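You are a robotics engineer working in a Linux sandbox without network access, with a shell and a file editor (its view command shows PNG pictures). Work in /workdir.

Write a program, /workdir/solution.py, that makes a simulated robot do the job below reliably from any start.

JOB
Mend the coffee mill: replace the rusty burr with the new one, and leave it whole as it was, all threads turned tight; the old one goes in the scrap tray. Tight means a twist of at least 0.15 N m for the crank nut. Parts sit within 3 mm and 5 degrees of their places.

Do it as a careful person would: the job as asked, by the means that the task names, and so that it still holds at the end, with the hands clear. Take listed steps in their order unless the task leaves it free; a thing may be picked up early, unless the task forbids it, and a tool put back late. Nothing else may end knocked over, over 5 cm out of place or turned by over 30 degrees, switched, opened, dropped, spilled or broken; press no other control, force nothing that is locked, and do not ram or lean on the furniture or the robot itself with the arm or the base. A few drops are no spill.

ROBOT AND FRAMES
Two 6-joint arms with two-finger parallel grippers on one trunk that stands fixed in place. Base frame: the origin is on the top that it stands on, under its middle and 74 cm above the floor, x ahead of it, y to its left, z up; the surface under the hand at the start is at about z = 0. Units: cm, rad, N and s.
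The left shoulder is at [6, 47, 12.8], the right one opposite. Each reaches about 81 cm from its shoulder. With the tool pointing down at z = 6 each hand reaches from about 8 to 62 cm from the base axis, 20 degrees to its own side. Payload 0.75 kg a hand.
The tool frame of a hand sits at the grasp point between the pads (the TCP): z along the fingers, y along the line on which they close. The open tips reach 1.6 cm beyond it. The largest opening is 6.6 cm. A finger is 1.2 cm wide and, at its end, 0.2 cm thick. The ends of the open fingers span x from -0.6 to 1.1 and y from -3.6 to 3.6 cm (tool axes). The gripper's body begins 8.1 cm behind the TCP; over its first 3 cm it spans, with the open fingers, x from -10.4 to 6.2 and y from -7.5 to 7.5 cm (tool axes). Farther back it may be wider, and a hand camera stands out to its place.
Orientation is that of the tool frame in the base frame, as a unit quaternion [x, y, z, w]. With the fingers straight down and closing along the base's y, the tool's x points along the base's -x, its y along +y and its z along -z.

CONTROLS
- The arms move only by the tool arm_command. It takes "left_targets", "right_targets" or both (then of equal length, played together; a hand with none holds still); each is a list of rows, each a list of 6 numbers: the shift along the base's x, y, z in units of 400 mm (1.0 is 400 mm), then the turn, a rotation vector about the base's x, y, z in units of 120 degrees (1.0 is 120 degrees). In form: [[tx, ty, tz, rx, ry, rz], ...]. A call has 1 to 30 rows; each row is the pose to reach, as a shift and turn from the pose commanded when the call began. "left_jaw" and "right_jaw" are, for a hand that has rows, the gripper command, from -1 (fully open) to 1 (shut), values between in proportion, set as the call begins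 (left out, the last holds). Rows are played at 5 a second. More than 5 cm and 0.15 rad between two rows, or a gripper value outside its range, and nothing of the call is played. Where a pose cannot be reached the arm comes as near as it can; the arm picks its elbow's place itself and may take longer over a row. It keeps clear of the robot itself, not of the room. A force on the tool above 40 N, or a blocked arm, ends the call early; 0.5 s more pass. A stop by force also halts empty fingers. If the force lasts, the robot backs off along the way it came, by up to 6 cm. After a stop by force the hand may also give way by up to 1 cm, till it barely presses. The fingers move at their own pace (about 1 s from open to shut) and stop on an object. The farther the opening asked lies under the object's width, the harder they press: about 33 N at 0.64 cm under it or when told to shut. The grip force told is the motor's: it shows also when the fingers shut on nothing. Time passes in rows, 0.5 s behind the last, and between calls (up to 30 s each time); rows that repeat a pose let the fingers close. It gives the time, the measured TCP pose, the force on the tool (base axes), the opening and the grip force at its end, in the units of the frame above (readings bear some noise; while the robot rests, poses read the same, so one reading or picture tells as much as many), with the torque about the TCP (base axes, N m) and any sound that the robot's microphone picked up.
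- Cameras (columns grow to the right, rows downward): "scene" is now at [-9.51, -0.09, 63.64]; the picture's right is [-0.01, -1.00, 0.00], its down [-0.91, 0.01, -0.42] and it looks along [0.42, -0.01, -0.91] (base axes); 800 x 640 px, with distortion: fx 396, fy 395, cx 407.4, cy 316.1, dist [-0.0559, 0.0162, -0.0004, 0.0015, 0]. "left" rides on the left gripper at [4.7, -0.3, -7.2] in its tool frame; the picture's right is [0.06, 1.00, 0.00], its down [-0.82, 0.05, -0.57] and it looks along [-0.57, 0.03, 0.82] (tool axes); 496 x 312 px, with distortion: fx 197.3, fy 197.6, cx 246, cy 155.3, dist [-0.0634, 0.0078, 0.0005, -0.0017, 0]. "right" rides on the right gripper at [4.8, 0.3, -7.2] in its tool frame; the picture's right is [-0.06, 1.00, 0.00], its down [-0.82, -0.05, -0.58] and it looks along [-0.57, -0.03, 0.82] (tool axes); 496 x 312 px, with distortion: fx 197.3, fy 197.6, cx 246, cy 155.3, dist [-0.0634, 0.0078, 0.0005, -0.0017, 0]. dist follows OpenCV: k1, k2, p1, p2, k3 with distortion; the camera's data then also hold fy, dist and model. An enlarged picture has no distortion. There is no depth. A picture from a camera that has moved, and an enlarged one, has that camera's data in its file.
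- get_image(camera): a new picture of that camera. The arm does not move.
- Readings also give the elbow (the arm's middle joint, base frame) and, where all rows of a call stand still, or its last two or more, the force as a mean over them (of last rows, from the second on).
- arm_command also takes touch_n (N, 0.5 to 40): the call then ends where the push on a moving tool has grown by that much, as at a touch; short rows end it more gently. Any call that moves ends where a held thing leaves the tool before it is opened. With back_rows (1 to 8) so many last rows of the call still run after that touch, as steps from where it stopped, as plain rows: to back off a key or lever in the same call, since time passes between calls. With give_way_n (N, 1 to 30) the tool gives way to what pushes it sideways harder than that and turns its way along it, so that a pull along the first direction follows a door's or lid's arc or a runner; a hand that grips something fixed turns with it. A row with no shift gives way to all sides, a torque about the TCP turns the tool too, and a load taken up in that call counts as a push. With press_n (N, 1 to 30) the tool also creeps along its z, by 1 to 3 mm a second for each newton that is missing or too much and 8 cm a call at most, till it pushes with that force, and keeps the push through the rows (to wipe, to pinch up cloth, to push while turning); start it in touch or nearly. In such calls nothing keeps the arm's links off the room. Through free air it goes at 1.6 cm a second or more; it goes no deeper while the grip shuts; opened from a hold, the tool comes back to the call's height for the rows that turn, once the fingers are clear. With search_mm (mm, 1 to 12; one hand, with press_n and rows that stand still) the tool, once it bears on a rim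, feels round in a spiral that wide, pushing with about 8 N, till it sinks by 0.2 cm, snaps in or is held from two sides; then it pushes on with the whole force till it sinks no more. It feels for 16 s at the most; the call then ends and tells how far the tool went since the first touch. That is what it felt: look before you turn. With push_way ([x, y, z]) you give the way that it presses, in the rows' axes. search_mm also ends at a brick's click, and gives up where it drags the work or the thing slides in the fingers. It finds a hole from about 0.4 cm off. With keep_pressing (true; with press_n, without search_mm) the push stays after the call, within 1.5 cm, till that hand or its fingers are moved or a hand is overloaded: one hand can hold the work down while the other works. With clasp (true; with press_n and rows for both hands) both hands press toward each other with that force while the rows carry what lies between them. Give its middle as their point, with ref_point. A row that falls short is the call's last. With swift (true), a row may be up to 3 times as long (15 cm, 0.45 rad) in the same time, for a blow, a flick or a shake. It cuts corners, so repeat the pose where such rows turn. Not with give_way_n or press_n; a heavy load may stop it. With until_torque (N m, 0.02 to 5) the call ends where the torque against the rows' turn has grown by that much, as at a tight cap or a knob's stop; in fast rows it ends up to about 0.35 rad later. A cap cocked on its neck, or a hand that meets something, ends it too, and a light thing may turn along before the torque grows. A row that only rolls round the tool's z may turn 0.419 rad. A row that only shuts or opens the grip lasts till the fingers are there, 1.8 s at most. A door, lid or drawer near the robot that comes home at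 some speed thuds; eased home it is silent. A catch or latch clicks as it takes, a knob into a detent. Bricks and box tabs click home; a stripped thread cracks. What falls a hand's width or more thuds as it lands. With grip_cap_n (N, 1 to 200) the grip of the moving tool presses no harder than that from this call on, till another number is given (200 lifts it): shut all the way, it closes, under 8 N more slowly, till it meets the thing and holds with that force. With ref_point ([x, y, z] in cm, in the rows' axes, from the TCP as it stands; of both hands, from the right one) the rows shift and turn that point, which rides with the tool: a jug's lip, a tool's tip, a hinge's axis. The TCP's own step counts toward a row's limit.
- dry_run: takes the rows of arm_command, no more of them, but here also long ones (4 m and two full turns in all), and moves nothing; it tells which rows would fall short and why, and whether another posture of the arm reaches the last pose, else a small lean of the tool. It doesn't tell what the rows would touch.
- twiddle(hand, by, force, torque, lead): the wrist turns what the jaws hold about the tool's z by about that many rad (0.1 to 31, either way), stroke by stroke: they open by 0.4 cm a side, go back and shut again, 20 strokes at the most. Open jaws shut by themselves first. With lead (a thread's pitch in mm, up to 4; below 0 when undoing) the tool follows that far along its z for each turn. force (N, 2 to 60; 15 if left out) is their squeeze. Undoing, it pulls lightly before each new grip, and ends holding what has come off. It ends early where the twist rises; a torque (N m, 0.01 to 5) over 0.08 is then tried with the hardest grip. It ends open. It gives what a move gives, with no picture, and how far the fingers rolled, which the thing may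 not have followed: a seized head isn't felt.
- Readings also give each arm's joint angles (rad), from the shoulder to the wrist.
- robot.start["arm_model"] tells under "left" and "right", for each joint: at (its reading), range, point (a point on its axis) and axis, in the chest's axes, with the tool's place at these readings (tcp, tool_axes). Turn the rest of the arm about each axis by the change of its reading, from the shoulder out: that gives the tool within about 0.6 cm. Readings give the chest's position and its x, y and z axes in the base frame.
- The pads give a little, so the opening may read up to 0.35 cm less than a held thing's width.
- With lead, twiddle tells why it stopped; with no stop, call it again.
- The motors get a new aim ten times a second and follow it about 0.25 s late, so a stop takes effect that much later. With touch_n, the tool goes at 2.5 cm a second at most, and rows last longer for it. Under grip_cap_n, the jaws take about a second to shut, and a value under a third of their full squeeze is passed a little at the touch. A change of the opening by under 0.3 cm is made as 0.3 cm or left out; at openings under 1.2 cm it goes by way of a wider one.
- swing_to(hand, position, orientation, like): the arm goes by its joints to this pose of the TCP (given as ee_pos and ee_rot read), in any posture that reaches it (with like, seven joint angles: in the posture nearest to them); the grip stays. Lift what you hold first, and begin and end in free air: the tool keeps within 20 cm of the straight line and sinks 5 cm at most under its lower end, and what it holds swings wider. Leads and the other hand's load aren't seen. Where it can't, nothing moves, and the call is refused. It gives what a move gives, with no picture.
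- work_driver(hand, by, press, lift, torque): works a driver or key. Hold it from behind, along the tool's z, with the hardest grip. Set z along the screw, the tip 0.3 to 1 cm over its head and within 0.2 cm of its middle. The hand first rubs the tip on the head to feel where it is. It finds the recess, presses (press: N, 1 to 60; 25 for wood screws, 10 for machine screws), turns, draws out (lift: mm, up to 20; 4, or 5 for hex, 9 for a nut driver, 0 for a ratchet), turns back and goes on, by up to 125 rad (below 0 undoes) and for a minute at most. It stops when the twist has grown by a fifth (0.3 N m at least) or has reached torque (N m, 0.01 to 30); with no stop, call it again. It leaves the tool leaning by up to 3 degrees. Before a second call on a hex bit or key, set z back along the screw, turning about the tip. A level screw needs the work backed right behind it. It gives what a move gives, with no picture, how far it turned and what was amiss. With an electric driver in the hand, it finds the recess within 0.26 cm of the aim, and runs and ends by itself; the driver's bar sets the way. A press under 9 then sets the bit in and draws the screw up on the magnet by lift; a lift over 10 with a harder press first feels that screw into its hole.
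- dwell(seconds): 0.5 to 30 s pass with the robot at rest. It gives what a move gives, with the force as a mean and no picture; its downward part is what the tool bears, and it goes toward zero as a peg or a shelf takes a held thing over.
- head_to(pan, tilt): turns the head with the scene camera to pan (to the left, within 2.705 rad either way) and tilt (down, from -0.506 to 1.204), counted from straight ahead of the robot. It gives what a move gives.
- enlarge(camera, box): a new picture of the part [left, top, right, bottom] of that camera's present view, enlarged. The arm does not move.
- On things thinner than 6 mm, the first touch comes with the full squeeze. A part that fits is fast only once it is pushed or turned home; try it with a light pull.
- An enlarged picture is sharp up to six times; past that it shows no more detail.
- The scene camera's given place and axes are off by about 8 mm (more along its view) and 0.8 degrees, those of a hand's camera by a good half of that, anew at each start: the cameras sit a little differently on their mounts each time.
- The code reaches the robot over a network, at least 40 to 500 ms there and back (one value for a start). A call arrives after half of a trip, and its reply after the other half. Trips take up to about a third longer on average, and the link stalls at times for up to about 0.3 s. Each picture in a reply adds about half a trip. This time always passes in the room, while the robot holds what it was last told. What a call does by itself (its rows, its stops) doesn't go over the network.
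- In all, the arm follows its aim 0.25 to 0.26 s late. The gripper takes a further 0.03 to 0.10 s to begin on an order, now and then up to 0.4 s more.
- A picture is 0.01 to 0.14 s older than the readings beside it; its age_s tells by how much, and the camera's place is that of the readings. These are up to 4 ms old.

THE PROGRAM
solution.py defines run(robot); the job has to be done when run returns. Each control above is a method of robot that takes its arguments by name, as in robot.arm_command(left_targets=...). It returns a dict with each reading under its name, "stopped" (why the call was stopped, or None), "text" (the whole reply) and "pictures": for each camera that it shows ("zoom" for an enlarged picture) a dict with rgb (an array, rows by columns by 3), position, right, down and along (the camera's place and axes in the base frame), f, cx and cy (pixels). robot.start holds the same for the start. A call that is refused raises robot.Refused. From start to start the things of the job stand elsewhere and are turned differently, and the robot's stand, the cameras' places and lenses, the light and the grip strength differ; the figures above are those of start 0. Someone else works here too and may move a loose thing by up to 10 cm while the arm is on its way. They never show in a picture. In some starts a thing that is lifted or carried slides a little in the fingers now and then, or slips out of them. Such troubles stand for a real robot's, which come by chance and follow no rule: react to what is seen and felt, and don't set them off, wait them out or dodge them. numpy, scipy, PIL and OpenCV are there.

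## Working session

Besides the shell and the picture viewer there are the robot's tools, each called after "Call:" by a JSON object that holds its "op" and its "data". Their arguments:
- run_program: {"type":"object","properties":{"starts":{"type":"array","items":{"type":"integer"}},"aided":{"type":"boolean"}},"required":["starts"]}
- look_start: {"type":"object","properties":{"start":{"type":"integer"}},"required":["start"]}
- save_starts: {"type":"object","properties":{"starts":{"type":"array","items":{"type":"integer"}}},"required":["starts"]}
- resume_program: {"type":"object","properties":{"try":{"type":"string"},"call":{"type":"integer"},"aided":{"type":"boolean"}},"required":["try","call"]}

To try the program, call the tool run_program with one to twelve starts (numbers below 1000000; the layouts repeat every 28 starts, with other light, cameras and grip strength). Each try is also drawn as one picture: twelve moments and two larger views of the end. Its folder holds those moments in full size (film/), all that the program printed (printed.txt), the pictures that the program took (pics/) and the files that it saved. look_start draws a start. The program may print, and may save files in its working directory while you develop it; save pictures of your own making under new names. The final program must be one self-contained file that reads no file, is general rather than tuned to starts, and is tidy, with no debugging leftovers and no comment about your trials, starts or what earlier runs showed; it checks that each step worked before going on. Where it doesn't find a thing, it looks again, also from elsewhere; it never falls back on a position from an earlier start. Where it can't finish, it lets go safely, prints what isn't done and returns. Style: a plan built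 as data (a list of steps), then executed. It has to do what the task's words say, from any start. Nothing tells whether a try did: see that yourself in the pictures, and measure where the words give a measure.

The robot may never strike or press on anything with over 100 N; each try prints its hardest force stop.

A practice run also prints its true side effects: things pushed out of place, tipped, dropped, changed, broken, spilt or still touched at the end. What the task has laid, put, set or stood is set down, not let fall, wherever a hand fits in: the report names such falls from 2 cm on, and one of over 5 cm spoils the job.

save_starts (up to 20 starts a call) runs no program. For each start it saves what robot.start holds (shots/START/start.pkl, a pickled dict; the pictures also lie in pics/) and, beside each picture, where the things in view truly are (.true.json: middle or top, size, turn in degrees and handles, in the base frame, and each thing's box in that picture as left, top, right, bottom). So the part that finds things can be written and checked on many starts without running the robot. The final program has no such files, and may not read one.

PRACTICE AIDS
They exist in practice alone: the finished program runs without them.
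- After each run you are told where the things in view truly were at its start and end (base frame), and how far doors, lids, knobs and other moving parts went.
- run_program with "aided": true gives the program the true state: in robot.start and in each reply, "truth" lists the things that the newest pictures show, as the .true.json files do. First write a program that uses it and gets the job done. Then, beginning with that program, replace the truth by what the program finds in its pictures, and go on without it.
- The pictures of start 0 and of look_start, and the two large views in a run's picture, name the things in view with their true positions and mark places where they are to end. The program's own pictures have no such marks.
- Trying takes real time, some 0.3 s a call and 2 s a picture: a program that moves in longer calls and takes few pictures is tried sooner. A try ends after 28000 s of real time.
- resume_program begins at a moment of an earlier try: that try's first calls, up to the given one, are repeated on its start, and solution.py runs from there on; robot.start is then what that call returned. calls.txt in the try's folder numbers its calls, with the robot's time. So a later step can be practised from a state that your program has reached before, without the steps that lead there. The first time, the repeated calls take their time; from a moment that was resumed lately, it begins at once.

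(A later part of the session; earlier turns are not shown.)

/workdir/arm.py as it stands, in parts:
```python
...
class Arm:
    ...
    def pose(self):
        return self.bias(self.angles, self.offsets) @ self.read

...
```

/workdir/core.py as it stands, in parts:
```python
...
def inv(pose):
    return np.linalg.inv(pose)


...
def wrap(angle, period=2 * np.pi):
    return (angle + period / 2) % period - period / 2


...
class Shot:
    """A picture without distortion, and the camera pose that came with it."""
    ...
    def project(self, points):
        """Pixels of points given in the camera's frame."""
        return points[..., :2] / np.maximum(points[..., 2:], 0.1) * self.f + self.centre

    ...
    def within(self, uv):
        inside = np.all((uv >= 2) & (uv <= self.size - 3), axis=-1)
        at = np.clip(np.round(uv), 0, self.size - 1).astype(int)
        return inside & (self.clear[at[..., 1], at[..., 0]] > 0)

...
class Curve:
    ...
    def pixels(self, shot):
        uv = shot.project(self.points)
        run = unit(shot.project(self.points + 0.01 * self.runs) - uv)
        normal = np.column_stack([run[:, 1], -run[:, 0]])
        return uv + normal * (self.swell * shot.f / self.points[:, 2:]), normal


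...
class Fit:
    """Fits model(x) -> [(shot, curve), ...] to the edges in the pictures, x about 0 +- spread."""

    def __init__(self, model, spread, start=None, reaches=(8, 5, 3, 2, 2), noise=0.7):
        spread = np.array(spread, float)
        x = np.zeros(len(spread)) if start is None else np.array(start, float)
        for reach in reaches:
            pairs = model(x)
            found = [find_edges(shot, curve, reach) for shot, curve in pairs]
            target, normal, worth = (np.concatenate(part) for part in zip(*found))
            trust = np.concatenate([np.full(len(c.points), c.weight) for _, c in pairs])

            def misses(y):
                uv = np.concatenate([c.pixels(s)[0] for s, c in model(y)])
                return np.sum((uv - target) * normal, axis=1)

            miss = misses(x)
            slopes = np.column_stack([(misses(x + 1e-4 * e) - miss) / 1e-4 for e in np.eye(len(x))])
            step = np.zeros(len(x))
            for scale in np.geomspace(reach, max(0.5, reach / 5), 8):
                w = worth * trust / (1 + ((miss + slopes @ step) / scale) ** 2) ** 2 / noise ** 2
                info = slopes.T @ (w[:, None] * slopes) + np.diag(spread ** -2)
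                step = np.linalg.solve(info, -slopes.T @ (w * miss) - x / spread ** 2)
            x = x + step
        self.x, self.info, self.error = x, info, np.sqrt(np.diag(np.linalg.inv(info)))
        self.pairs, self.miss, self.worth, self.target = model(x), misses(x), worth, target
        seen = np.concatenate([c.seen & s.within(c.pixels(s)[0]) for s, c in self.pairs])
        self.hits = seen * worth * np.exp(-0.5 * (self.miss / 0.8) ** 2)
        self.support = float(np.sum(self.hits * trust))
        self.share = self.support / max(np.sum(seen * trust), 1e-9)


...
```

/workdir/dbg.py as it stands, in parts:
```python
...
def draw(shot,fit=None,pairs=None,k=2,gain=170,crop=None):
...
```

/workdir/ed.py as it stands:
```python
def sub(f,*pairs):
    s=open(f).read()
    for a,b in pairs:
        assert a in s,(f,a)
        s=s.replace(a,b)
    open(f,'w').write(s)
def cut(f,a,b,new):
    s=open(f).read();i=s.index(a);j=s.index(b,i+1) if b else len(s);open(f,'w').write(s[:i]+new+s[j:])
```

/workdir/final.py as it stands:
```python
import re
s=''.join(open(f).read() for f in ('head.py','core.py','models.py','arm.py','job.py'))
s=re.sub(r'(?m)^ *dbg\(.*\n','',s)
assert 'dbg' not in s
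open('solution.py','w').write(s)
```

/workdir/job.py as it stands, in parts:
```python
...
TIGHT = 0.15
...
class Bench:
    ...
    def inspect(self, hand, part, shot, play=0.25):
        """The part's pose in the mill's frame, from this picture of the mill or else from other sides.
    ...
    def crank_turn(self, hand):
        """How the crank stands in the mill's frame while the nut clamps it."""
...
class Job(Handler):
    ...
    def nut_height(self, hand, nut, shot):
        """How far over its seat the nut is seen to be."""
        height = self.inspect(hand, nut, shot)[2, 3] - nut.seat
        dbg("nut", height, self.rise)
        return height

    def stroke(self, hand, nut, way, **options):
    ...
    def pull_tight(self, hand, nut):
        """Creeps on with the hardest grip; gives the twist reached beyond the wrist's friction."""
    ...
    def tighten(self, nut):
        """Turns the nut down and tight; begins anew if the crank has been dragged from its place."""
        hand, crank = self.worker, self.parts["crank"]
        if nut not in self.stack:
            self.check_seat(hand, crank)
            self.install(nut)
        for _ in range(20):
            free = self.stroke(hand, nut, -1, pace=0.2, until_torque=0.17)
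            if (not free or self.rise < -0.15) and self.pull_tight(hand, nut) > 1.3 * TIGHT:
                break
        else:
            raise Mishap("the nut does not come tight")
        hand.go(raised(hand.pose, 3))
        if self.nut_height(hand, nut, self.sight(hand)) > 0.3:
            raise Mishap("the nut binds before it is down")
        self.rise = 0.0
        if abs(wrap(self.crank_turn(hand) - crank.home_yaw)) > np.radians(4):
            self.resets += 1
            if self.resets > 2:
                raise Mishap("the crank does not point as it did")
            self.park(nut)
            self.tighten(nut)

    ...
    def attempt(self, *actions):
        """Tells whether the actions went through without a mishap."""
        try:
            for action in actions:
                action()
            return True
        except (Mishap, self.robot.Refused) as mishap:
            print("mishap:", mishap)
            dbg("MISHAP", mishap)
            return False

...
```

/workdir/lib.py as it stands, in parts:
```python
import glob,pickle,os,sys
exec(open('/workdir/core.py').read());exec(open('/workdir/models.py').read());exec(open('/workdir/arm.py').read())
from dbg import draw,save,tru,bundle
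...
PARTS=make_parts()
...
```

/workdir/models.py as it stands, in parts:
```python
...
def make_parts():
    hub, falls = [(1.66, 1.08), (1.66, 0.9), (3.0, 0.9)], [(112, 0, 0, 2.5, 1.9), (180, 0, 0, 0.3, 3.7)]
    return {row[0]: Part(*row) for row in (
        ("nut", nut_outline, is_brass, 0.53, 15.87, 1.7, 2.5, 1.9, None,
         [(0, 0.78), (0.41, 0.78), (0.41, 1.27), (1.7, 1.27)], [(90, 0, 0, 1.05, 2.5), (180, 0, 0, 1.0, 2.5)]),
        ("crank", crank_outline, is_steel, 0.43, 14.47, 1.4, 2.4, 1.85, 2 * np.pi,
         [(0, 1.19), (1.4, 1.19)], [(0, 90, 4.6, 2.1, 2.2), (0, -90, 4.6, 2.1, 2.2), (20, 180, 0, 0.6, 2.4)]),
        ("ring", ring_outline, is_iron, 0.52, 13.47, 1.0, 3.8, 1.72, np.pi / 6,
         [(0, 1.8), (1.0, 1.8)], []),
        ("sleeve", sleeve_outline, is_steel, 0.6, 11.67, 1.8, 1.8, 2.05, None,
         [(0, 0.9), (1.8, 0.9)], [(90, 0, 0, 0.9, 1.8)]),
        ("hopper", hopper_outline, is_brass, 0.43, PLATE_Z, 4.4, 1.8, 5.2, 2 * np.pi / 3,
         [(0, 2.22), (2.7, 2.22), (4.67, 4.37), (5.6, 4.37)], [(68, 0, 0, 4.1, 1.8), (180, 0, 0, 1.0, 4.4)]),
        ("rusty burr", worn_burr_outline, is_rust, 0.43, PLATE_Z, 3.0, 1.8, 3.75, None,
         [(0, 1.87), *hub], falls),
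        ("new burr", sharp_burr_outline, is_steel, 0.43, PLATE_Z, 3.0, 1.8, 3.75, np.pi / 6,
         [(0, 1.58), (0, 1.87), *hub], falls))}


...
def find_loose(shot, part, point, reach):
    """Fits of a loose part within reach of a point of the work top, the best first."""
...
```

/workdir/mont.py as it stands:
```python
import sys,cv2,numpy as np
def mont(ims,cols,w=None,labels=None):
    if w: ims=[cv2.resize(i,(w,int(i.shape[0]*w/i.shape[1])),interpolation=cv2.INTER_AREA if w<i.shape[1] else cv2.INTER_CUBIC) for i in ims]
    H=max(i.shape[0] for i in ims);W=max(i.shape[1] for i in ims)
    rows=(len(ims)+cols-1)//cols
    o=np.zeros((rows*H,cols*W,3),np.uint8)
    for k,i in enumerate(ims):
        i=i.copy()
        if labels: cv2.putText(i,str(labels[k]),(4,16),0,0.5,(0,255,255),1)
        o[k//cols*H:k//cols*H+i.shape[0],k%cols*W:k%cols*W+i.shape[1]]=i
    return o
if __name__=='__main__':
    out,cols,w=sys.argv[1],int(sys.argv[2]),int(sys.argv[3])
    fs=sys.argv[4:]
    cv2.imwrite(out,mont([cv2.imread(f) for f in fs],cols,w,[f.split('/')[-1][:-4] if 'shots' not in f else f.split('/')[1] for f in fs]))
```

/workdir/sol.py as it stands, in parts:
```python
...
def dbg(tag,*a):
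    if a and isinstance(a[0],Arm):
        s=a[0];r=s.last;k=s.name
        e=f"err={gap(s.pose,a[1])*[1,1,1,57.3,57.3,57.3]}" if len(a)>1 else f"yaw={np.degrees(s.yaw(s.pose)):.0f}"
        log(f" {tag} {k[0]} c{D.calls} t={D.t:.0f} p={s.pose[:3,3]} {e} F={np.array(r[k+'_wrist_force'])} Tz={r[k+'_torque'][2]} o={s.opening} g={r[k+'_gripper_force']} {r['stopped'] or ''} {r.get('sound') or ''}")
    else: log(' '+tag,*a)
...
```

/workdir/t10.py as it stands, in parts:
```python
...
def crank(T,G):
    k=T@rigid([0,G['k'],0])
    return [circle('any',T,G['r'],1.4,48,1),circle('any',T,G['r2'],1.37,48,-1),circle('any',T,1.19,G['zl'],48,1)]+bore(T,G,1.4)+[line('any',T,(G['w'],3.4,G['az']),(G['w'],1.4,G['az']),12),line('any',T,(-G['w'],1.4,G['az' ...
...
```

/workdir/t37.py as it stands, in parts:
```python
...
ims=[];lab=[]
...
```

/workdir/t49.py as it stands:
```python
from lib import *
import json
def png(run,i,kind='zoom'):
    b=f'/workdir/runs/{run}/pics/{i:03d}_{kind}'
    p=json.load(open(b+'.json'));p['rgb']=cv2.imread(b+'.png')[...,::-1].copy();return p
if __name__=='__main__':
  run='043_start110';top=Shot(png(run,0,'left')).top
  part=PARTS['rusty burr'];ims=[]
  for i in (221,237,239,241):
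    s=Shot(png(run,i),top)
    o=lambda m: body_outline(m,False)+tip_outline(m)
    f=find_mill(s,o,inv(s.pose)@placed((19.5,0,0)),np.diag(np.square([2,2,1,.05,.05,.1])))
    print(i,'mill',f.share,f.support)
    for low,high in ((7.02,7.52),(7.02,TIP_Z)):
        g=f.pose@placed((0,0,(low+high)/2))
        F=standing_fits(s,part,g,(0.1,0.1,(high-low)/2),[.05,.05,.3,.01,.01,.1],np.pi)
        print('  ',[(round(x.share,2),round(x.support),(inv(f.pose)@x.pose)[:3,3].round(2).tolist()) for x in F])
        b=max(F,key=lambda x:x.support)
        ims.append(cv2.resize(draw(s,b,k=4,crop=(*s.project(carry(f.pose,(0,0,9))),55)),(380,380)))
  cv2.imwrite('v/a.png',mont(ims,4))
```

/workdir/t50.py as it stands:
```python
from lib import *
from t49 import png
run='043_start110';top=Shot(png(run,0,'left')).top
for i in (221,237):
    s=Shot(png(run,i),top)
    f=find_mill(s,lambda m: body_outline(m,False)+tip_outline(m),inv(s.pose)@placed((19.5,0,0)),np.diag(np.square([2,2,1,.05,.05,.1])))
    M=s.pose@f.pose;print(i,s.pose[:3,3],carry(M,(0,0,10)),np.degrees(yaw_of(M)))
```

```bash
cd /workdir && python - <<'E'
from ed import *
sub('core.py',
('''        self.x, self.info, self.error = x, info, np.sqrt(np.diag(np.linalg.inv(info)))
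        self.pairs, self.miss, self.worth, self.target = model(x), misses(x), worth, target
        seen = np.concatenate([c.seen & s.within(c.pixels(s)[0]) for s, c in self.pairs])
        self.hits = seen * worth * np.exp(-0.5 * (self.miss / 0.8) ** 2)
        self.support = float(np.sum(self.hits * trust))
''','''        seen = np.concatenate([c.seen & s.within(c.pixels(s)[0]) for s, c in model(x)])
        hits = seen * worth * np.exp(-0.5 * (misses(x) / 0.8) ** 2)
        self.x, self.info, self.support = x, info, float(np.sum(hits * trust))
'''),
('''    """Fits model(x) -> [(shot, curve), ...] to the edges in the pictures, x about 0 +- spread."""
''','''    """Fits model(x) -> [(shot, curve), ...] to the edges in the pictures, x about 0 +- spread.

    support is how many samples then lie on edges, share what part of those in view that is.
    """
'''))
sub('lib.py',("exec(open('/workdir/core.py').read());","exec(open('/workdir/core.py').read().replace('        self.x, self.info, self.support =','        self.pairs, self.hits = model(x), hits\\n        self.x, self.info, self.support ='));"))
sub('job.py',
('''        height = self.inspect(hand, nut, shot)[2, 3] - nut.seat
        dbg("nut", height, self.rise)
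        return height
''','''        return self.inspect(hand, nut, shot)[2, 3] - nut.seat
'''),
('''            if (not free or self.rise < -0.15) and self.pull_tight(hand, nut) > 1.3 * TIGHT:
                break
''','''            twist = self.pull_tight(hand, nut) if not free or self.rise < -0.15 else 0.0
            if twist > 1.3 * TIGHT:
                print(f"nut tightened to {twist:.2f} N m")
                break
'''),
('''        if abs(wrap(self.crank_turn(hand) - crank.home_yaw)) > np.radians(4):
            self.resets += 1
''','''        wrong = abs(np.degrees(wrap(self.crank_turn(hand) - crank.home_yaw)))
        if wrong > 4:
            print(f"the crank is {wrong:.0f} degrees off its place")
            self.resets += 1
'''),
('except (Mishap, self.robot.Refused) as mishap:','except (Mishap, self.robot.Refused, np.linalg.LinAlgError) as mishap:'))
E
python final.py && python -c "import solution" && diff good_045.py solution.py; python t50.py; cp solution.py cand_046.py
```

```text
271c271,274
<     """Fits model(x) -> [(shot, curve), ...] to the edges in the pictures, x about 0 +- spread."""
---
>     """Fits model(x) -> [(shot, curve), ...] to the edges in the pictures, x about 0 +- spread.
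> 
>     support is how many samples then lie on edges, share what part of those in view that is.
>     """
294,298c297,299
<         self.x, self.info, self.error = x, info, np.sqrt(np.diag(np.linalg.inv(info)))
<         self.pairs, self.miss, self.worth, self.target = model(x), misses(x), worth, target
<         seen = np.concatenate([c.seen & s.within(c.pixels(s)[0]) for s, c in self.pairs])
<         self.hits = seen * worth * np.exp(-0.5 * (self.miss / 0.8) ** 2)
<         self.support = float(np.sum(self.hits * trust))
---
>         seen = np.concatenate([c.seen & s.within(c.pixels(s)[0]) for s, c in model(x)])
>         hits = seen * worth * np.exp(-0.5 * (misses(x) / 0.8) ** 2)
>         self.x, self.info, self.support = x, info, float(np.sum(hits * trust))
1734,1735c1735
<         height = self.inspect(hand, nut, shot)[2, 3] - nut.seat
<         return height
---
>         return self.inspect(hand, nut, shot)[2, 3] - nut.seat
1829c1829,1831
<             if (not free or self.rise < -0.15) and self.pull_tight(hand, nut) > 1.3 * TIGHT:
---
>             twist = self.pull_tight(hand, nut) if not free or self.rise < -0.15 else 0.0
>             if twist > 1.3 * TIGHT:
>                 print(f"nut tightened to {twist:.2f} N m")
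1837c1839,1841
<         if abs(wrap(self.crank_turn(hand) - crank.home_yaw)) > np.radians(4):
---
>         wrong = abs(np.degrees(wrap(self.crank_turn(hand) - crank.home_yaw)))
>         if wrong > 4:
>             print(f"the crank is {wrong:.0f} degrees off its place")
1855c1859
<         except (Mishap, self.robot.Refused) as mishap:
---
>         except (Mishap, self.robot.Refused, np.linalg.LinAlgError) as mishap:
221 [13.6   0.06 29.84] [19.18  1.11 10.46] 1.2031960520263707
237 [13.5  -0.17 29.68] [19.11  1.55 10.47] 1.8943236300939255
```

Call:
{"op": "run_program", "data": {"starts": [124,125,126,127,128,129,130,131,132,133,134,135]}}

```text
start 124: the program ran to its end; ended at 842 s after 432 calls; force stops 0; side effects: none; picture: runs/046_start124/film.png
truly, at the start (base frame, cm): coffee mill middle [14.5, 5.0, 8.6], turned 90.0 degrees; new burr middle [30.2, -19.6, 1.5], turned 62.0 degrees; bean hopper middle [14.5, 5.0, 10.1], turned 90.0 degrees; setting ring middle [14.5, 5.0, 14.0], turned 90.0 degrees; mill crank middle [14.5, 7.2, 16.0], turned 90.0 degrees; crank nut middle [14.5, 5.0, 16.7], turned 90.0 degrees; rusty burr middle [14.5, 5.0, 8.8], turned 90.0 degrees; scrap tray top [25.0, 39.4, 0.4], turned 124.0 degrees; scrap tray middle [25.0, 39.4, 1.3], turned 124.0 degrees; spares tray middle [14.6, -29.4, 0.8], turned 92.0 degrees
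truly, at the end (base frame, cm): coffee mill middle [14.5, 5.0, 8.6], turned 90.0 degrees; new burr middle [14.5, 5.0, 8.8], turned 60.0 degrees; bean hopper middle [14.5, 5.0, 10.1], turned 89.0 degrees; setting ring middle [14.5, 5.0, 14.0], turned 88.0 degrees; mill crank middle [14.5, 7.2, 16.0], turned 89.0 degrees; crank nut middle [14.5, 5.0, 16.7], turned -68.0 degrees; rusty burr middle [23.1, 38.0, 1.9], turned 90.0 degrees; scrap tray top [25.0, 39.4, 0.4], turned 124.0 degrees; scrap tray middle [25.0, 39.4, 1.3], turned 124.0 degrees; spares tray middle [14.6, -29.4, 0.8], turned 92.0 degrees
nut tightened to 0.27 N m
done

start 125: the program ran to its end; ended at 888 s after 461 calls; force stops 0; side effects: none; picture: runs/046_start125/film.png
truly, at the start (base frame, cm): coffee mill middle [14.5, 5.0, 8.6], turned 90.0 degrees; new burr middle [34.0, -21.2, 1.5], turned -8.0 degrees; bean hopper middle [14.5, 5.0, 10.1], turned 90.0 degrees; setting ring middle [14.5, 5.0, 14.0], turned 90.0 degrees; mill crank middle [14.5, 7.2, 16.0], turned 90.0 degrees; crank nut middle [14.5, 5.0, 16.7], turned 90.0 degrees; rusty burr middle [14.5, 5.0, 8.8], turned 90.0 degrees; scrap tray top [25.0, 39.5, 0.4], turned 66.0 degrees; scrap tray middle [25.0, 39.5, 1.3], turned 66.0 degrees; spares tray middle [14.0, -26.3, 0.8], turned 91.0 degrees
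truly, at the end (base frame, cm): coffee mill middle [14.5, 5.0, 8.6], turned 90.0 degrees; new burr middle [14.5, 5.0, 8.8], turned 0.0 degrees; bean hopper middle [14.4, 5.0, 10.1], turned 89.0 degrees; setting ring middle [14.5, 5.0, 14.0], turned 89.0 degrees; mill crank middle [14.5, 7.2, 16.0], turned 88.0 degrees; crank nut middle [14.5, 5.0, 16.7], turned -147.0 degrees; rusty burr middle [24.3, 39.1, 1.9], turned 90.0 degrees; scrap tray top [25.1, 39.4, 0.4], turned 66.0 degrees; scrap tray middle [25.1, 39.4, 1.3], turned 66.0 degrees; spares tray middle [14.0, -26.3, 0.8], turned 91.0 degrees
nut tightened to 0.27 N m
done

start 126: the program ran to its end; ended at 1354 s after 715 calls; force stops 0; side effects: none; picture: runs/046_start126/film.png
truly, at the start (base frame, cm): coffee mill middle [14.5, 0.0, 8.6], turned 90.0 degrees; new burr middle [22.8, -31.7, 1.9], turned -110.0 degrees; bean hopper middle [14.5, 0.0, 10.1], turned 90.0 degrees; setting ring middle [14.5, 0.0, 14.0], turned 90.0 degrees; mill crank middle [14.5, 2.2, 16.0], turned 90.0 degrees; crank nut middle [14.5, 0.0, 16.7], turned 90.0 degrees; rusty burr middle [14.5, 0.0, 8.8], turned 90.0 degrees; scrap tray top [25.0, 31.3, 0.4], turned 86.0 degrees; scrap tray middle [25.0, 31.3, 1.3], turned 86.0 degrees; spares tray middle [18.8, -29.1, 0.8], turned 115.0 degrees
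truly, at the end (base frame, cm): coffee mill middle [14.4, -0.1, 8.6], turned 91.0 degrees; new burr middle [14.4, 0.0, 8.8], turned -60.0 degrees; bean hopper middle [14.4, -0.1, 10.1], turned 90.0 degrees; setting ring middle [14.4, -0.1, 14.0], turned 88.0 degrees; mill crank middle [14.4, 2.1, 16.0], turned 91.0 degrees; crank nut middle [14.4, -0.1, 16.7], turned -89.0 degrees; rusty burr middle [24.7, 31.9, 1.9], turned 91.0 degrees; scrap tray top [25.0, 31.3, 0.4], turned 86.0 degrees; scrap tray middle [25.0, 31.3, 1.3], turned 86.0 degrees; spares tray middle [19.1, -29.7, 0.8], turned 113.0 degrees
mishap: stopped in row 7 (right hand): the held thing left the tool; the commanded pose is now the measured one
mishap: the fingers missed the sleeve
nut tightened to 0.33 N m
the crank is 4 degrees off its place
nut tightened to 0.28 N m
done

start 127: the program ran to its end; ended at 869 s after 438 calls; force stops 0; side effects: none; picture: runs/046_start127/film.png
truly, at the start (base frame, cm): coffee mill middle [14.5, 0.0, 8.6], turned 90.0 degrees; new burr middle [14.2, -33.5, 1.9], turned -18.0 degrees; bean hopper middle [14.5, 0.0, 10.1], turned 90.0 degrees; setting ring middle [14.5, 0.0, 14.0], turned 90.0 degrees; mill crank middle [14.5, 2.2, 16.0], turned 90.0 degrees; crank nut middle [14.5, 0.0, 16.7], turned 90.0 degrees; rusty burr middle [14.5, 0.0, 8.8], turned 90.0 degrees; scrap tray top [24.2, 33.9, 0.4], turned 66.0 degrees; scrap tray middle [24.2, 33.9, 1.3], turned 66.0 degrees; spares tray middle [18.1, -32.0, 0.8], turned 64.0 degrees
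truly, at the end (base frame, cm): coffee mill middle [14.5, 0.0, 8.6], turned 90.0 degrees; new burr middle [14.5, 0.0, 8.8], turned -30.0 degrees; bean hopper middle [14.5, 0.0, 10.1], turned 90.0 degrees; setting ring middle [14.5, 0.0, 14.0], turned 89.0 degrees; mill crank middle [14.4, 2.2, 16.0], turned 92.0 degrees; crank nut middle [14.5, 0.0, 16.7], turned 3.0 degrees; rusty burr middle [23.6, 32.9, 1.9], turned 91.0 degrees; scrap tray top [24.2, 33.9, 0.4], turned 66.0 degrees; scrap tray middle [24.2, 33.9, 1.3], turned 66.0 degrees; spares tray middle [18.1, -32.0, 0.8], turned 64.0 degrees
nut tightened to 0.26 N m
done

start 128: the program ran to its end; ended at 755 s after 426 calls; force stops 0; side effects: none; picture: runs/046_start128/film.png
truly, at the start (base frame, cm): coffee mill middle [14.5, 5.0, 8.6], turned 90.0 degrees; new burr middle [24.8, -29.0, 1.9], turned -71.0 degrees; bean hopper middle [14.5, 5.0, 10.1], turned 90.0 degrees; setting ring middle [14.5, 5.0, 14.0], turned 90.0 degrees; mill crank middle [14.5, 7.2, 16.0], turned 90.0 degrees; crank nut middle [14.5, 5.0, 16.7], turned 90.0 degrees; rusty burr middle [14.5, 5.0, 8.8], turned 90.0 degrees; scrap tray top [28.0, 34.4, 0.4], turned 91.0 degrees; scrap tray middle [28.0, 34.4, 1.3], turned 91.0 degrees; spares tray middle [20.5, -29.0, 0.8], turned 120.0 degrees
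truly, at the end (base frame, cm): coffee mill middle [14.5, 5.0, 8.6], turned 90.0 degrees; new burr middle [14.4, 5.0, 8.8], turned -60.0 degrees; bean hopper middle [14.5, 5.1, 10.1], turned 89.0 degrees; setting ring middle [14.5, 5.0, 14.0], turned 89.0 degrees; mill crank middle [14.6, 7.2, 16.0], turned 88.0 degrees; crank nut middle [14.5, 5.0, 16.7], turned 93.0 degrees; rusty burr middle [27.6, 34.6, 1.9], turned 90.0 degrees; scrap tray top [28.0, 34.4, 0.4], turned 91.0 degrees; scrap tray middle [28.0, 34.4, 1.3], turned 91.0 degrees; spares tray middle [20.5, -29.0, 0.8], turned 120.0 degrees
nut tightened to 0.37 N m
done

start 129: the program ran to its end; ended at 880 s after 438 calls; force stops 0; side effects: none; picture: runs/046_start129/film.png
truly, at the start (base frame, cm): coffee mill middle [19.5, 0.0, 8.6], turned 90.0 degrees; new burr middle [29.6, -30.9, 1.9], turned 174.0 degrees; bean hopper middle [19.5, 0.0, 10.1], turned 90.0 degrees; setting ring middle [19.5, 0.0, 14.0], turned 90.0 degrees; mill crank middle [19.5, 2.2, 16.0], turned 90.0 degrees; crank nut middle [19.5, 0.0, 16.7], turned 90.0 degrees; rusty burr middle [19.5, 0.0, 8.8], turned 90.0 degrees; scrap tray top [26.6, 29.1, 0.4], turned 115.0 degrees; scrap tray middle [26.6, 29.1, 1.3], turned 115.0 degrees; spares tray middle [24.9, -33.8, 0.8], turned 82.0 degrees
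truly, at the end (base frame, cm): coffee mill middle [19.5, 0.0, 8.6], turned 90.0 degrees; new burr middle [19.5, 0.0, 8.8], turned -180.0 degrees; bean hopper middle [19.5, 0.1, 10.1], turned 91.0 degrees; setting ring middle [19.6, 0.0, 14.0], turned 89.0 degrees; mill crank middle [19.4, 2.2, 16.0], turned 92.0 degrees; crank nut middle [19.5, 0.0, 16.7], turned -106.0 degrees; rusty burr middle [26.4, 29.2, 1.9], turned 90.0 degrees; scrap tray top [26.6, 29.1, 0.4], turned 115.0 degrees; spares tray middle [24.9, -33.8, 0.8], turned 82.0 degrees; scrap tray middle [26.6, 29.1, 1.3], turned 115.0 degrees
nut tightened to 0.30 N m
done

start 130: the program ran to its end; ended at 986 s after 453 calls; force stops 0; side effects: none; picture: runs/046_start130/film.png
truly, at the start (base frame, cm): coffee mill middle [24.5, 5.0, 8.6], turned 90.0 degrees; new burr middle [31.0, -26.4, 1.9], turned 32.0 degrees; bean hopper middle [24.5, 5.0, 10.1], turned 90.0 degrees; spacer sleeve middle [24.5, 5.0, 12.6], turned 90.0 degrees; setting ring middle [24.5, 5.0, 14.0], turned 90.0 degrees; mill crank middle [24.5, 7.2, 16.0], turned 90.0 degrees; crank nut middle [24.5, 5.0, 16.7], turned 90.0 degrees; rusty burr middle [24.5, 5.0, 8.8], turned 90.0 degrees; scrap tray top [24.3, 36.3, 0.4], turned 73.0 degrees; scrap tray middle [24.3, 36.3, 1.3], turned 73.0 degrees; spares tray middle [28.1, -29.5, 0.8], turned 128.0 degrees
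truly, at the end (base frame, cm): coffee mill middle [24.5, 5.0, 8.6], turned 90.0 degrees; new burr middle [24.5, 5.0, 8.8], turned 30.0 degrees; bean hopper middle [24.5, 4.9, 10.1], turned 90.0 degrees; spacer sleeve middle [24.6, 4.9, 12.6], turned 89.0 degrees; setting ring middle [24.5, 5.0, 14.0], turned 89.0 degrees; mill crank middle [24.5, 7.2, 16.0], turned 89.0 degrees; crank nut middle [24.5, 5.0, 16.7], turned 122.0 degrees; rusty burr middle [24.0, 35.4, 1.9], turned 90.0 degrees; scrap tray top [24.4, 36.2, 0.4], turned 73.0 degrees; scrap tray middle [24.4, 36.2, 1.3], turned 73.0 degrees; spares tray middle [28.1, -29.5, 0.8], turned 128.0 degrees
nut tightened to 0.28 N m
done

start 131: the program ran to its end; ended at 961 s after 495 calls; force stops 0; side effects: none; picture: runs/046_start131/film.png
truly, at the start (base frame, cm): coffee mill middle [14.5, 5.0, 8.6], turned 90.0 degrees; new burr middle [15.9, -27.7, 1.9], turned 169.0 degrees; bean hopper middle [14.5, 5.0, 10.1], turned 90.0 degrees; setting ring middle [14.5, 5.0, 14.0], turned 90.0 degrees; mill crank middle [14.5, 7.2, 16.0], turned 90.0 degrees; crank nut middle [14.5, 5.0, 16.7], turned 90.0 degrees; rusty burr middle [14.5, 5.0, 8.8], turned 90.0 degrees; scrap tray top [26.4, 34.5, 0.4], turned 112.0 degrees; scrap tray middle [26.4, 34.5, 1.3], turned 112.0 degrees; spares tray middle [15.2, -24.9, 0.8], turned 94.0 degrees
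truly, at the end (base frame, cm): coffee mill middle [14.5, 5.0, 8.6], turned 90.0 degrees; new burr middle [14.5, 4.9, 8.8], turned -179.0 degrees; bean hopper middle [14.5, 4.9, 10.1], turned 91.0 degrees; setting ring middle [14.4, 5.0, 14.0], turned 59.0 degrees; mill crank middle [14.5, 7.2, 16.0], turned 89.0 degrees; crank nut middle [14.5, 5.0, 16.7], turned -131.0 degrees; rusty burr middle [27.0, 34.4, 1.9], turned 85.0 degrees; scrap tray top [26.4, 34.5, 0.4], turned 112.0 degrees; scrap tray middle [26.4, 34.5, 1.3], turned 112.0 degrees; spares tray middle [15.2, -24.9, 0.8], turned 94.0 degrees
mishap: stopped in row 5 (left hand): the held thing left the tool; the commanded pose is now the measured one
nut tightened to 0.28 N m
done

start 132: the program ran to its end; ended at 746 s after 418 calls; force stops 0; side effects: none; picture: runs/046_start132/film.png
truly, at the start (base frame, cm): coffee mill middle [19.5, 0.0, 8.6], turned 90.0 degrees; new burr middle [33.2, -25.1, 1.5], turned 124.0 degrees; bean hopper middle [19.5, 0.0, 10.1], turned 90.0 degrees; setting ring middle [19.5, 0.0, 14.0], turned 90.0 degrees; mill crank middle [19.5, 2.2, 16.0], turned 90.0 degrees; crank nut middle [19.5, 0.0, 16.7], turned 90.0 degrees; rusty burr middle [19.5, 0.0, 8.8], turned 90.0 degrees; scrap tray top [25.2, 30.9, 0.4], turned 92.0 degrees; scrap tray middle [25.2, 30.9, 1.3], turned 92.0 degrees; spares tray middle [21.3, -31.1, 0.8], turned 105.0 degrees
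truly, at the end (base frame, cm): coffee mill middle [19.5, 0.0, 8.6], turned 90.0 degrees; new burr middle [19.4, 0.0, 8.8], turned 121.0 degrees; bean hopper middle [19.5, 0.1, 10.1], turned 91.0 degrees; setting ring middle [19.5, 0.0, 14.0], turned 89.0 degrees; mill crank middle [19.5, 2.2, 16.0], turned 90.0 degrees; crank nut middle [19.5, 0.0, 16.7], turned -42.0 degrees; rusty burr middle [25.5, 31.2, 1.9], turned 90.0 degrees; scrap tray top [25.2, 30.9, 0.4], turned 92.0 degrees; scrap tray middle [25.2, 30.9, 1.3], turned 92.0 degrees; spares tray middle [21.3, -31.1, 0.8], turned 105.0 degrees
nut tightened to 0.30 N m
done

start 133: the program ran to its end; ended at 1103 s after 705 calls; force stops 0; side effects: none; picture: runs/046_start133/film.png
truly, at the start (base frame, cm): coffee mill middle [19.5, 5.0, 8.6], turned 90.0 degrees; new burr middle [26.7, -20.6, 1.9], turned -50.0 degrees; bean hopper middle [19.5, 5.0, 10.1], turned 90.0 degrees; setting ring middle [19.5, 5.0, 14.0], turned 90.0 degrees; mill crank middle [19.5, 7.2, 16.0], turned 90.0 degrees; crank nut middle [19.5, 5.0, 16.7], turned 90.0 degrees; rusty burr middle [19.5, 5.0, 8.8], turned 90.0 degrees; scrap tray top [28.0, 34.1, 0.4], turned 124.0 degrees; scrap tray middle [28.0, 34.1, 1.3], turned 124.0 degrees; spares tray middle [23.7, -22.9, 0.8], turned 99.0 degrees
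truly, at the end (base frame, cm): coffee mill middle [19.5, 5.0, 8.6], turned 90.0 degrees; new burr middle [19.6, 5.0, 8.8], turned -59.0 degrees; bean hopper middle [19.6, 5.0, 10.1], turned 90.0 degrees; spacer sleeve middle [19.5, 5.0, 12.6], turned 90.0 degrees; setting ring middle [12.4, 19.1, 1.9], turned -1.0 degrees; mill crank middle [20.7, 20.5, 1.5], turned 159.0 degrees; crank nut middle [33.3, 10.3, 0.9], turned -93.0 degrees; rusty burr middle [28.6, 34.1, 1.9], turned 91.0 degrees; scrap tray top [28.0, 34.1, 0.4], turned 124.0 degrees; scrap tray middle [28.0, 34.1, 1.3], turned 124.0 degrees; spares tray middle [23.6, -22.9, 0.8], turned 99.0 degrees
mishap: stopped in row 7 (left hand): the held thing left the tool; the commanded pose is now the measured one
mishap: the ring is not to be seen
mishap: the ring is not to be seen
mishap: the ring is not to be seen
mishap: the ring is not to be seen
mishap: the ring is not to be seen
mishap: the ring is not to be seen
not done: install (ring); install (crank); install (nut); tighten (nut); finish (rusty burr)

start 134: the program ran to its end; ended at 936 s after 462 calls; force stops 0; side effects: none; picture: runs/046_start134/film.png
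truly, at the start (base frame, cm): coffee mill middle [14.5, 5.0, 8.6], turned 90.0 degrees; new burr middle [18.6, -26.5, 1.9], turned -119.0 degrees; bean hopper middle [14.5, 5.0, 10.1], turned 90.0 degrees; setting ring middle [14.5, 5.0, 14.0], turned 90.0 degrees; mill crank middle [14.5, 7.2, 16.0], turned 90.0 degrees; crank nut middle [14.5, 5.0, 16.7], turned 90.0 degrees; rusty burr middle [14.5, 5.0, 8.8], turned 90.0 degrees; scrap tray top [21.7, 31.8, 0.4], turned 98.0 degrees; scrap tray middle [21.7, 31.8, 1.3], turned 98.0 degrees; spares tray middle [16.3, -24.2, 0.8], turned 94.0 degrees
truly, at the end (base frame, cm): coffee mill middle [14.5, 5.0, 8.6], turned 90.0 degrees; new burr middle [14.5, 5.0, 8.8], turned -120.0 degrees; bean hopper middle [14.5, 5.0, 10.1], turned 90.0 degrees; setting ring middle [14.5, 5.0, 14.0], turned 88.0 degrees; mill crank middle [14.5, 7.2, 16.0], turned 89.0 degrees; crank nut middle [14.5, 5.0, 16.7], turned 139.0 degrees; rusty burr middle [20.9, 31.1, 1.9], turned 90.0 degrees; scrap tray top [21.7, 31.8, 0.4], turned 98.0 degrees; scrap tray middle [21.7, 31.8, 1.3], turned 98.0 degrees; spares tray middle [16.3, -24.2, 0.8], turned 94.0 degrees
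mishap: the fingers missed the hopper
nut tightened to 0.27 N m
done

start 135: the program ran to its end; ended at 971 s after 494 calls; force stops 0; side effects: none; picture: runs/046_start135/film.png
truly, at the start (base frame, cm): coffee mill middle [14.5, -5.0, 8.6], turned 90.0 degrees; new burr middle [26.2, -37.0, 1.9], turned 141.0 degrees; bean hopper middle [14.5, -5.0, 10.1], turned 90.0 degrees; setting ring middle [14.5, -5.0, 14.0], turned 90.0 degrees; mill crank middle [14.5, -2.8, 16.0], turned 90.0 degrees; crank nut middle [14.5, -5.0, 16.7], turned 90.0 degrees; rusty burr middle [14.5, -5.0, 8.8], turned 90.0 degrees; scrap tray top [15.4, 29.7, 0.4], turned 66.0 degrees; scrap tray middle [15.4, 29.7, 1.3], turned 66.0 degrees; spares tray middle [28.0, -39.1, 0.8], turned 120.0 degrees
truly, at the end (base frame, cm): coffee mill middle [14.5, -4.9, 8.6], turned 89.0 degrees; new burr middle [14.5, -4.9, 8.8], turned 150.0 degrees; bean hopper middle [14.5, -4.9, 10.1], turned 90.0 degrees; setting ring middle [14.4, -5.0, 14.0], turned 89.0 degrees; mill crank middle [14.4, -2.7, 16.0], turned 90.0 degrees; crank nut middle [14.5, -4.9, 16.7], turned -59.0 degrees; rusty burr middle [14.9, 29.3, 1.9], turned 95.0 degrees; scrap tray top [15.4, 29.7, 0.4], turned 66.0 degrees; spares tray middle [28.0, -39.1, 0.8], turned 120.0 degrees; scrap tray middle [15.4, 29.7, 1.3], turned 66.0 degrees
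mishap: stopped in row 17 (right hand): the held thing left the tool; the commanded pose is now the measured one
mishap: the fingers missed the hopper
nut tightened to 0.28 N m
done
```

View /workdir/runs/046_start133/film.png

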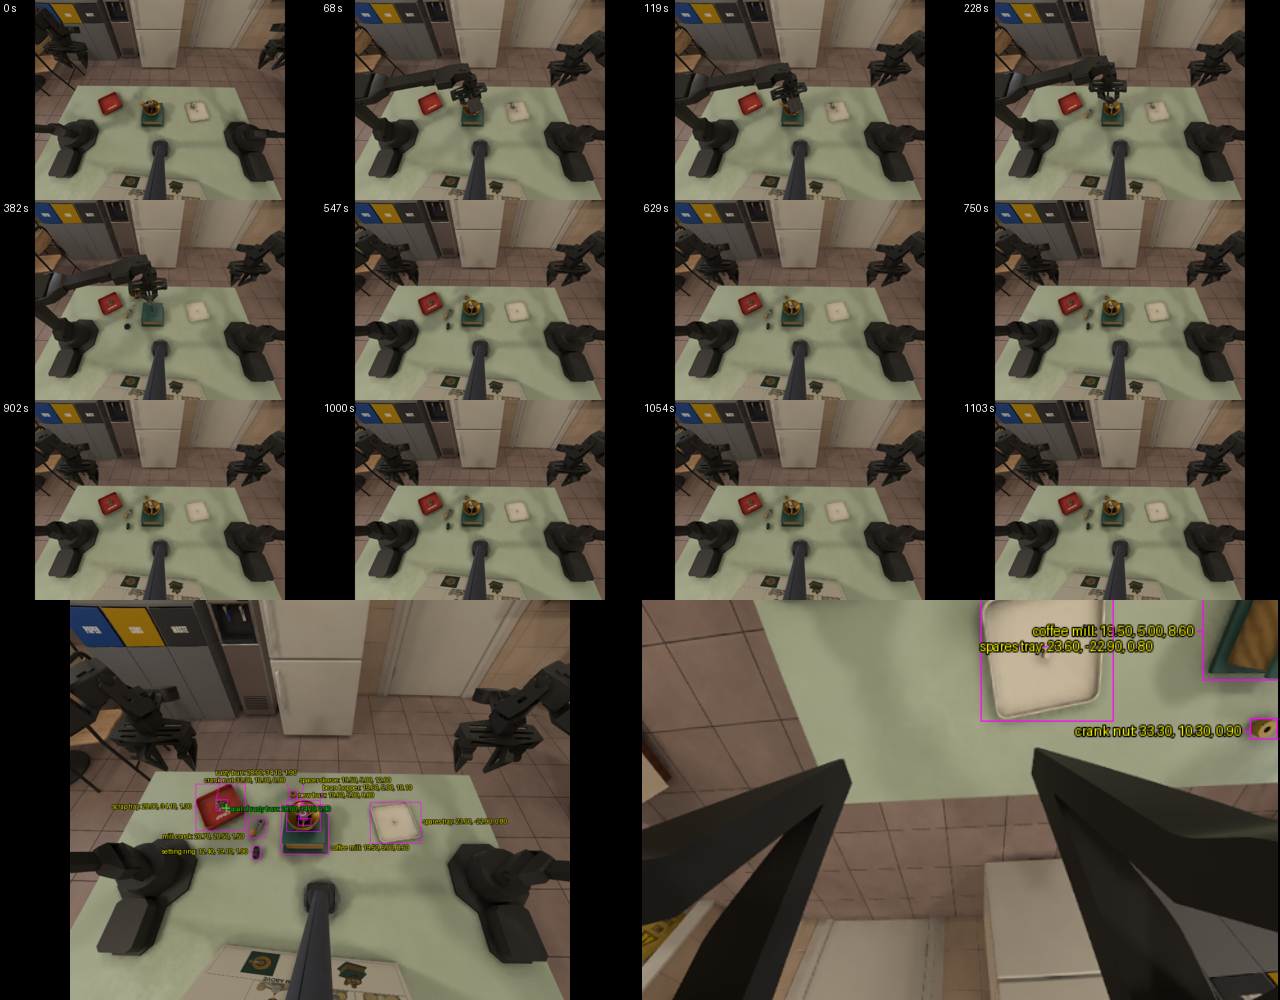

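```bash
cd /workdir; cp solution.py good_046.py; grep swing_to runs/046_start133/calls.txt | head -5 | tr '\n' ';'; echo; ls runs/046_start133/pics | grep png | sed 's/.png//;s/_zoom//;s/_scene/S/' | awk '$1+0>300 && $1+0<400' | tr '\n' ' '; sed -n 280,312p runs/046_start133/calls.txt | tr '\n' ';'
```

```text
1 0.8 s swing_to;2 1.7 s swing_to;298 489.6 s swing_to;300 491.8 s swing_to;361 587.8 s swing_to;
306 308 309 317 319 324 327 333 340S 341S 342 343 344 345 346 347 348 349 350 352 354 357 360 363 364 366 367 370 372 374S 375 376 377 378 379 380 381 382 384 386 389 391 395 396 398 399 280 465.3 s arm_command;281 465.4 s enlarge;282 468.5 s arm_command;283 468.5 s enlarge;284 472.2 s arm_command;285 473.4 s arm_command;286 475.2 s arm_command;287 475.2 s enlarge;288 475.6 s dry_run;289 479.5 s arm_command;290 479.6 s enlarge;291 480.0 s dry_run;292 481.4 s arm_command;293 483.0 s arm_command;294 484.4 s arm_command;295 486.0 s arm_command;296 486.1 s enlarge;297 488.8 s arm_command;298 489.6 s swing_to;299 491.0 s arm_command;300 491.8 s swing_to;301 493.0 s arm_command;302 495.8 s arm_command;303 495.9 s get_image;304 496.7 s get_image;305 496.9 s enlarge;306 497.5 s enlarge;307 498.4 s enlarge;308 499.4 s enlarge;309 500.4 s enlarge;310 501.2 s enlarge;311 502.1 s enlarge;312 502.7 s enlarge;
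```

```bash
cd /workdir && P=runs/046_start133/pics; python mont.py v/a.png 3 520 $P/327_zoom.png $P/333_zoom.png $P/342_zoom.png $P/343_zoom.png $P/352_zoom.png $P/354_zoom.png
```

```text
(no output)
```

View /workdir/v/a.png

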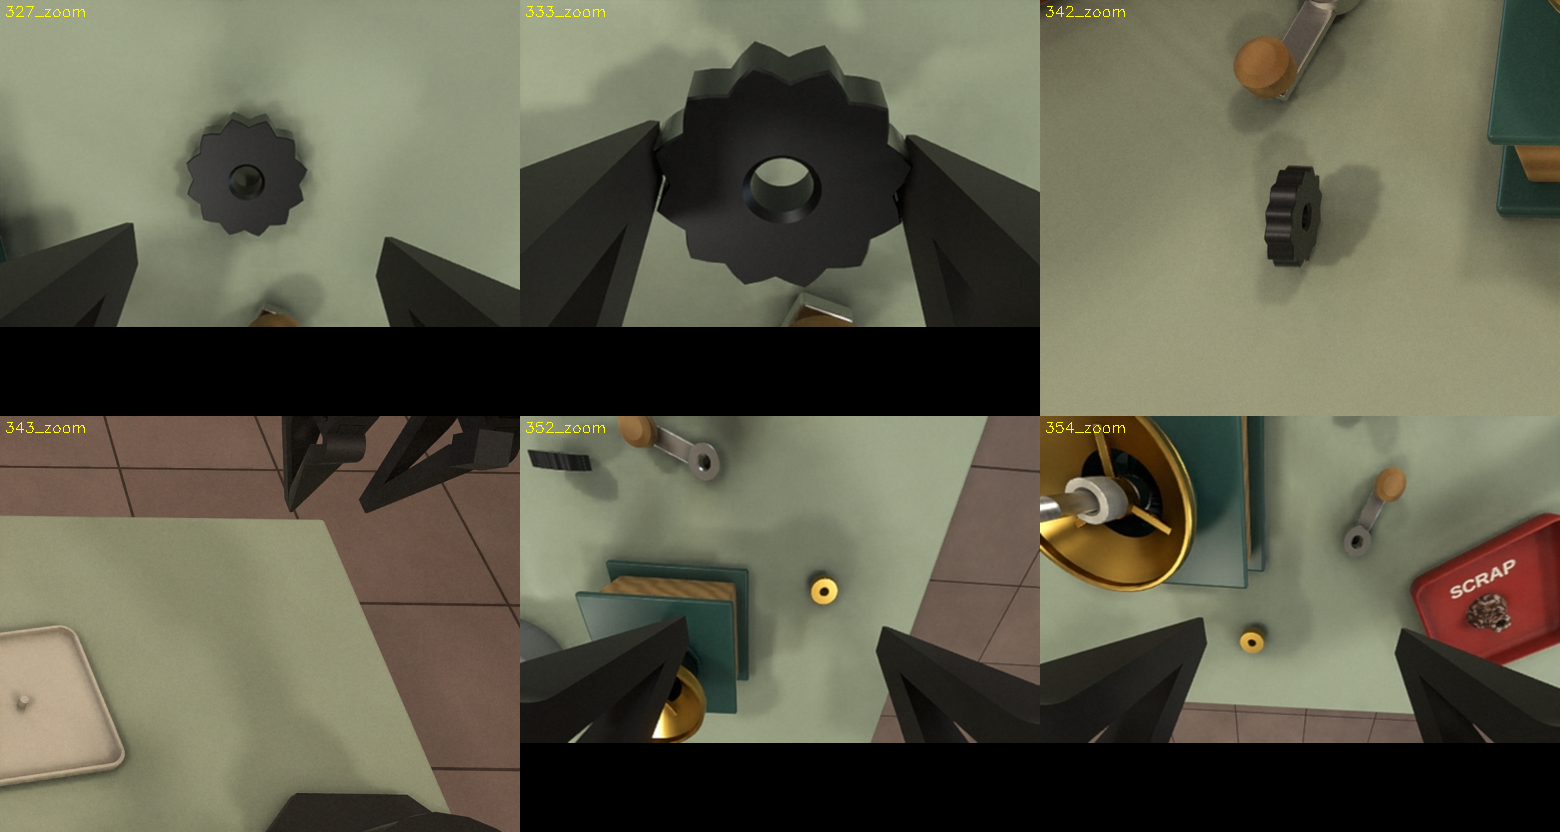

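Call:
{"op": "save_starts", "data": {"starts": [133]}}

```text
shots/133: start.pkl, pics/000_scene.true.json, pics/000_right.true.json, pics/000_left.true.json
```

```bash
cd /workdir && python - <<'E'
from ed import *
sub('models.py',('[(0, 1.8), (1.0, 1.8)], []),','[(0, 1.8), (1.0, 1.8)], [(90, 0, 0, 0.5, 3.7)]),'))
E
cat > t52.py <<'E'
from lib import *
from t49 import png
run='046_start133';part=PARTS['ring'];part.tumbled=True;ims=[]
for i,cam,reach in ((342,'scene',6),(352,'left',13),(349,'scene',15),(350,'scene',15),(375,'scene',6)):
    top=Shot(png(run,0,cam)).top
    s=Shot(png(run,i),top)
    F=find_loose(s,part,np.array([12.4,19.1,0]),reach)
    print(i,[(round(f.share,2),round(f.score,2),f.fall and f.fall[0],(s.pose@f.pose)[:3,3].round(1).tolist()) for f in F[:4]])
    if F: ims.append(cv2.resize(draw(s,F[0],k=3,crop=(*s.project(F[0].pose[:3,3]),3*s.f/F[0].pose[2,3])),(380,380)))
cv2.imwrite('v/a.png',mont(ims,4))
E
python t52.py
```

```text
342 [(np.float64(0.64), np.float64(1.03), 90, [12.1, 20.9, 1.8]), (np.float64(0.63), np.float64(1.03), 90, [12.1, 20.0, 1.8]), (np.float64(0.33), np.float64(0.47), 90, [17.7, 23.4, 1.8]), (np.float64(0.29), np.float64(0.42), 90, [12.2, 21.1, 1.8])]
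352 [(np.float64(0.58), np.float64(0.97), 90, [11.1, 17.6, 1.8]), (np.float64(0.58), np.float64(0.97), 90, [11.1, 16.6, 1.8]), (np.float64(0.45), np.float64(0.65), 90, [12.3, 17.5, 1.7]), (np.float64(0.45), np.float64(0.65), 90, [12.3, 16.5, 1.7])]
349 [(np.float64(0.66), np.float64(1.07), 90, [12.1, 20.0, 1.8]), (np.float64(0.66), np.float64(1.07), 90, [12.2, 21.0, 1.8]), (np.float64(0.55), np.float64(0.55), 90, [22.3, 7.1, 1.8]), (np.float64(0.47), np.float64(0.5), None, [22.9, 21.2, -0.1])]
350 [(np.float64(0.44), np.float64(0.42), 90, [24.8, 32.7, 1.8]), (np.float64(0.39), np.float64(0.39), None, [25.8, 32.5, 0.0]), (np.float64(0.39), np.float64(0.36), 90, [25.5, 32.5, 1.8]), (np.float64(0.37), np.float64(0.36), None, [25.7, 32.7, 0.0])]
375 []
```

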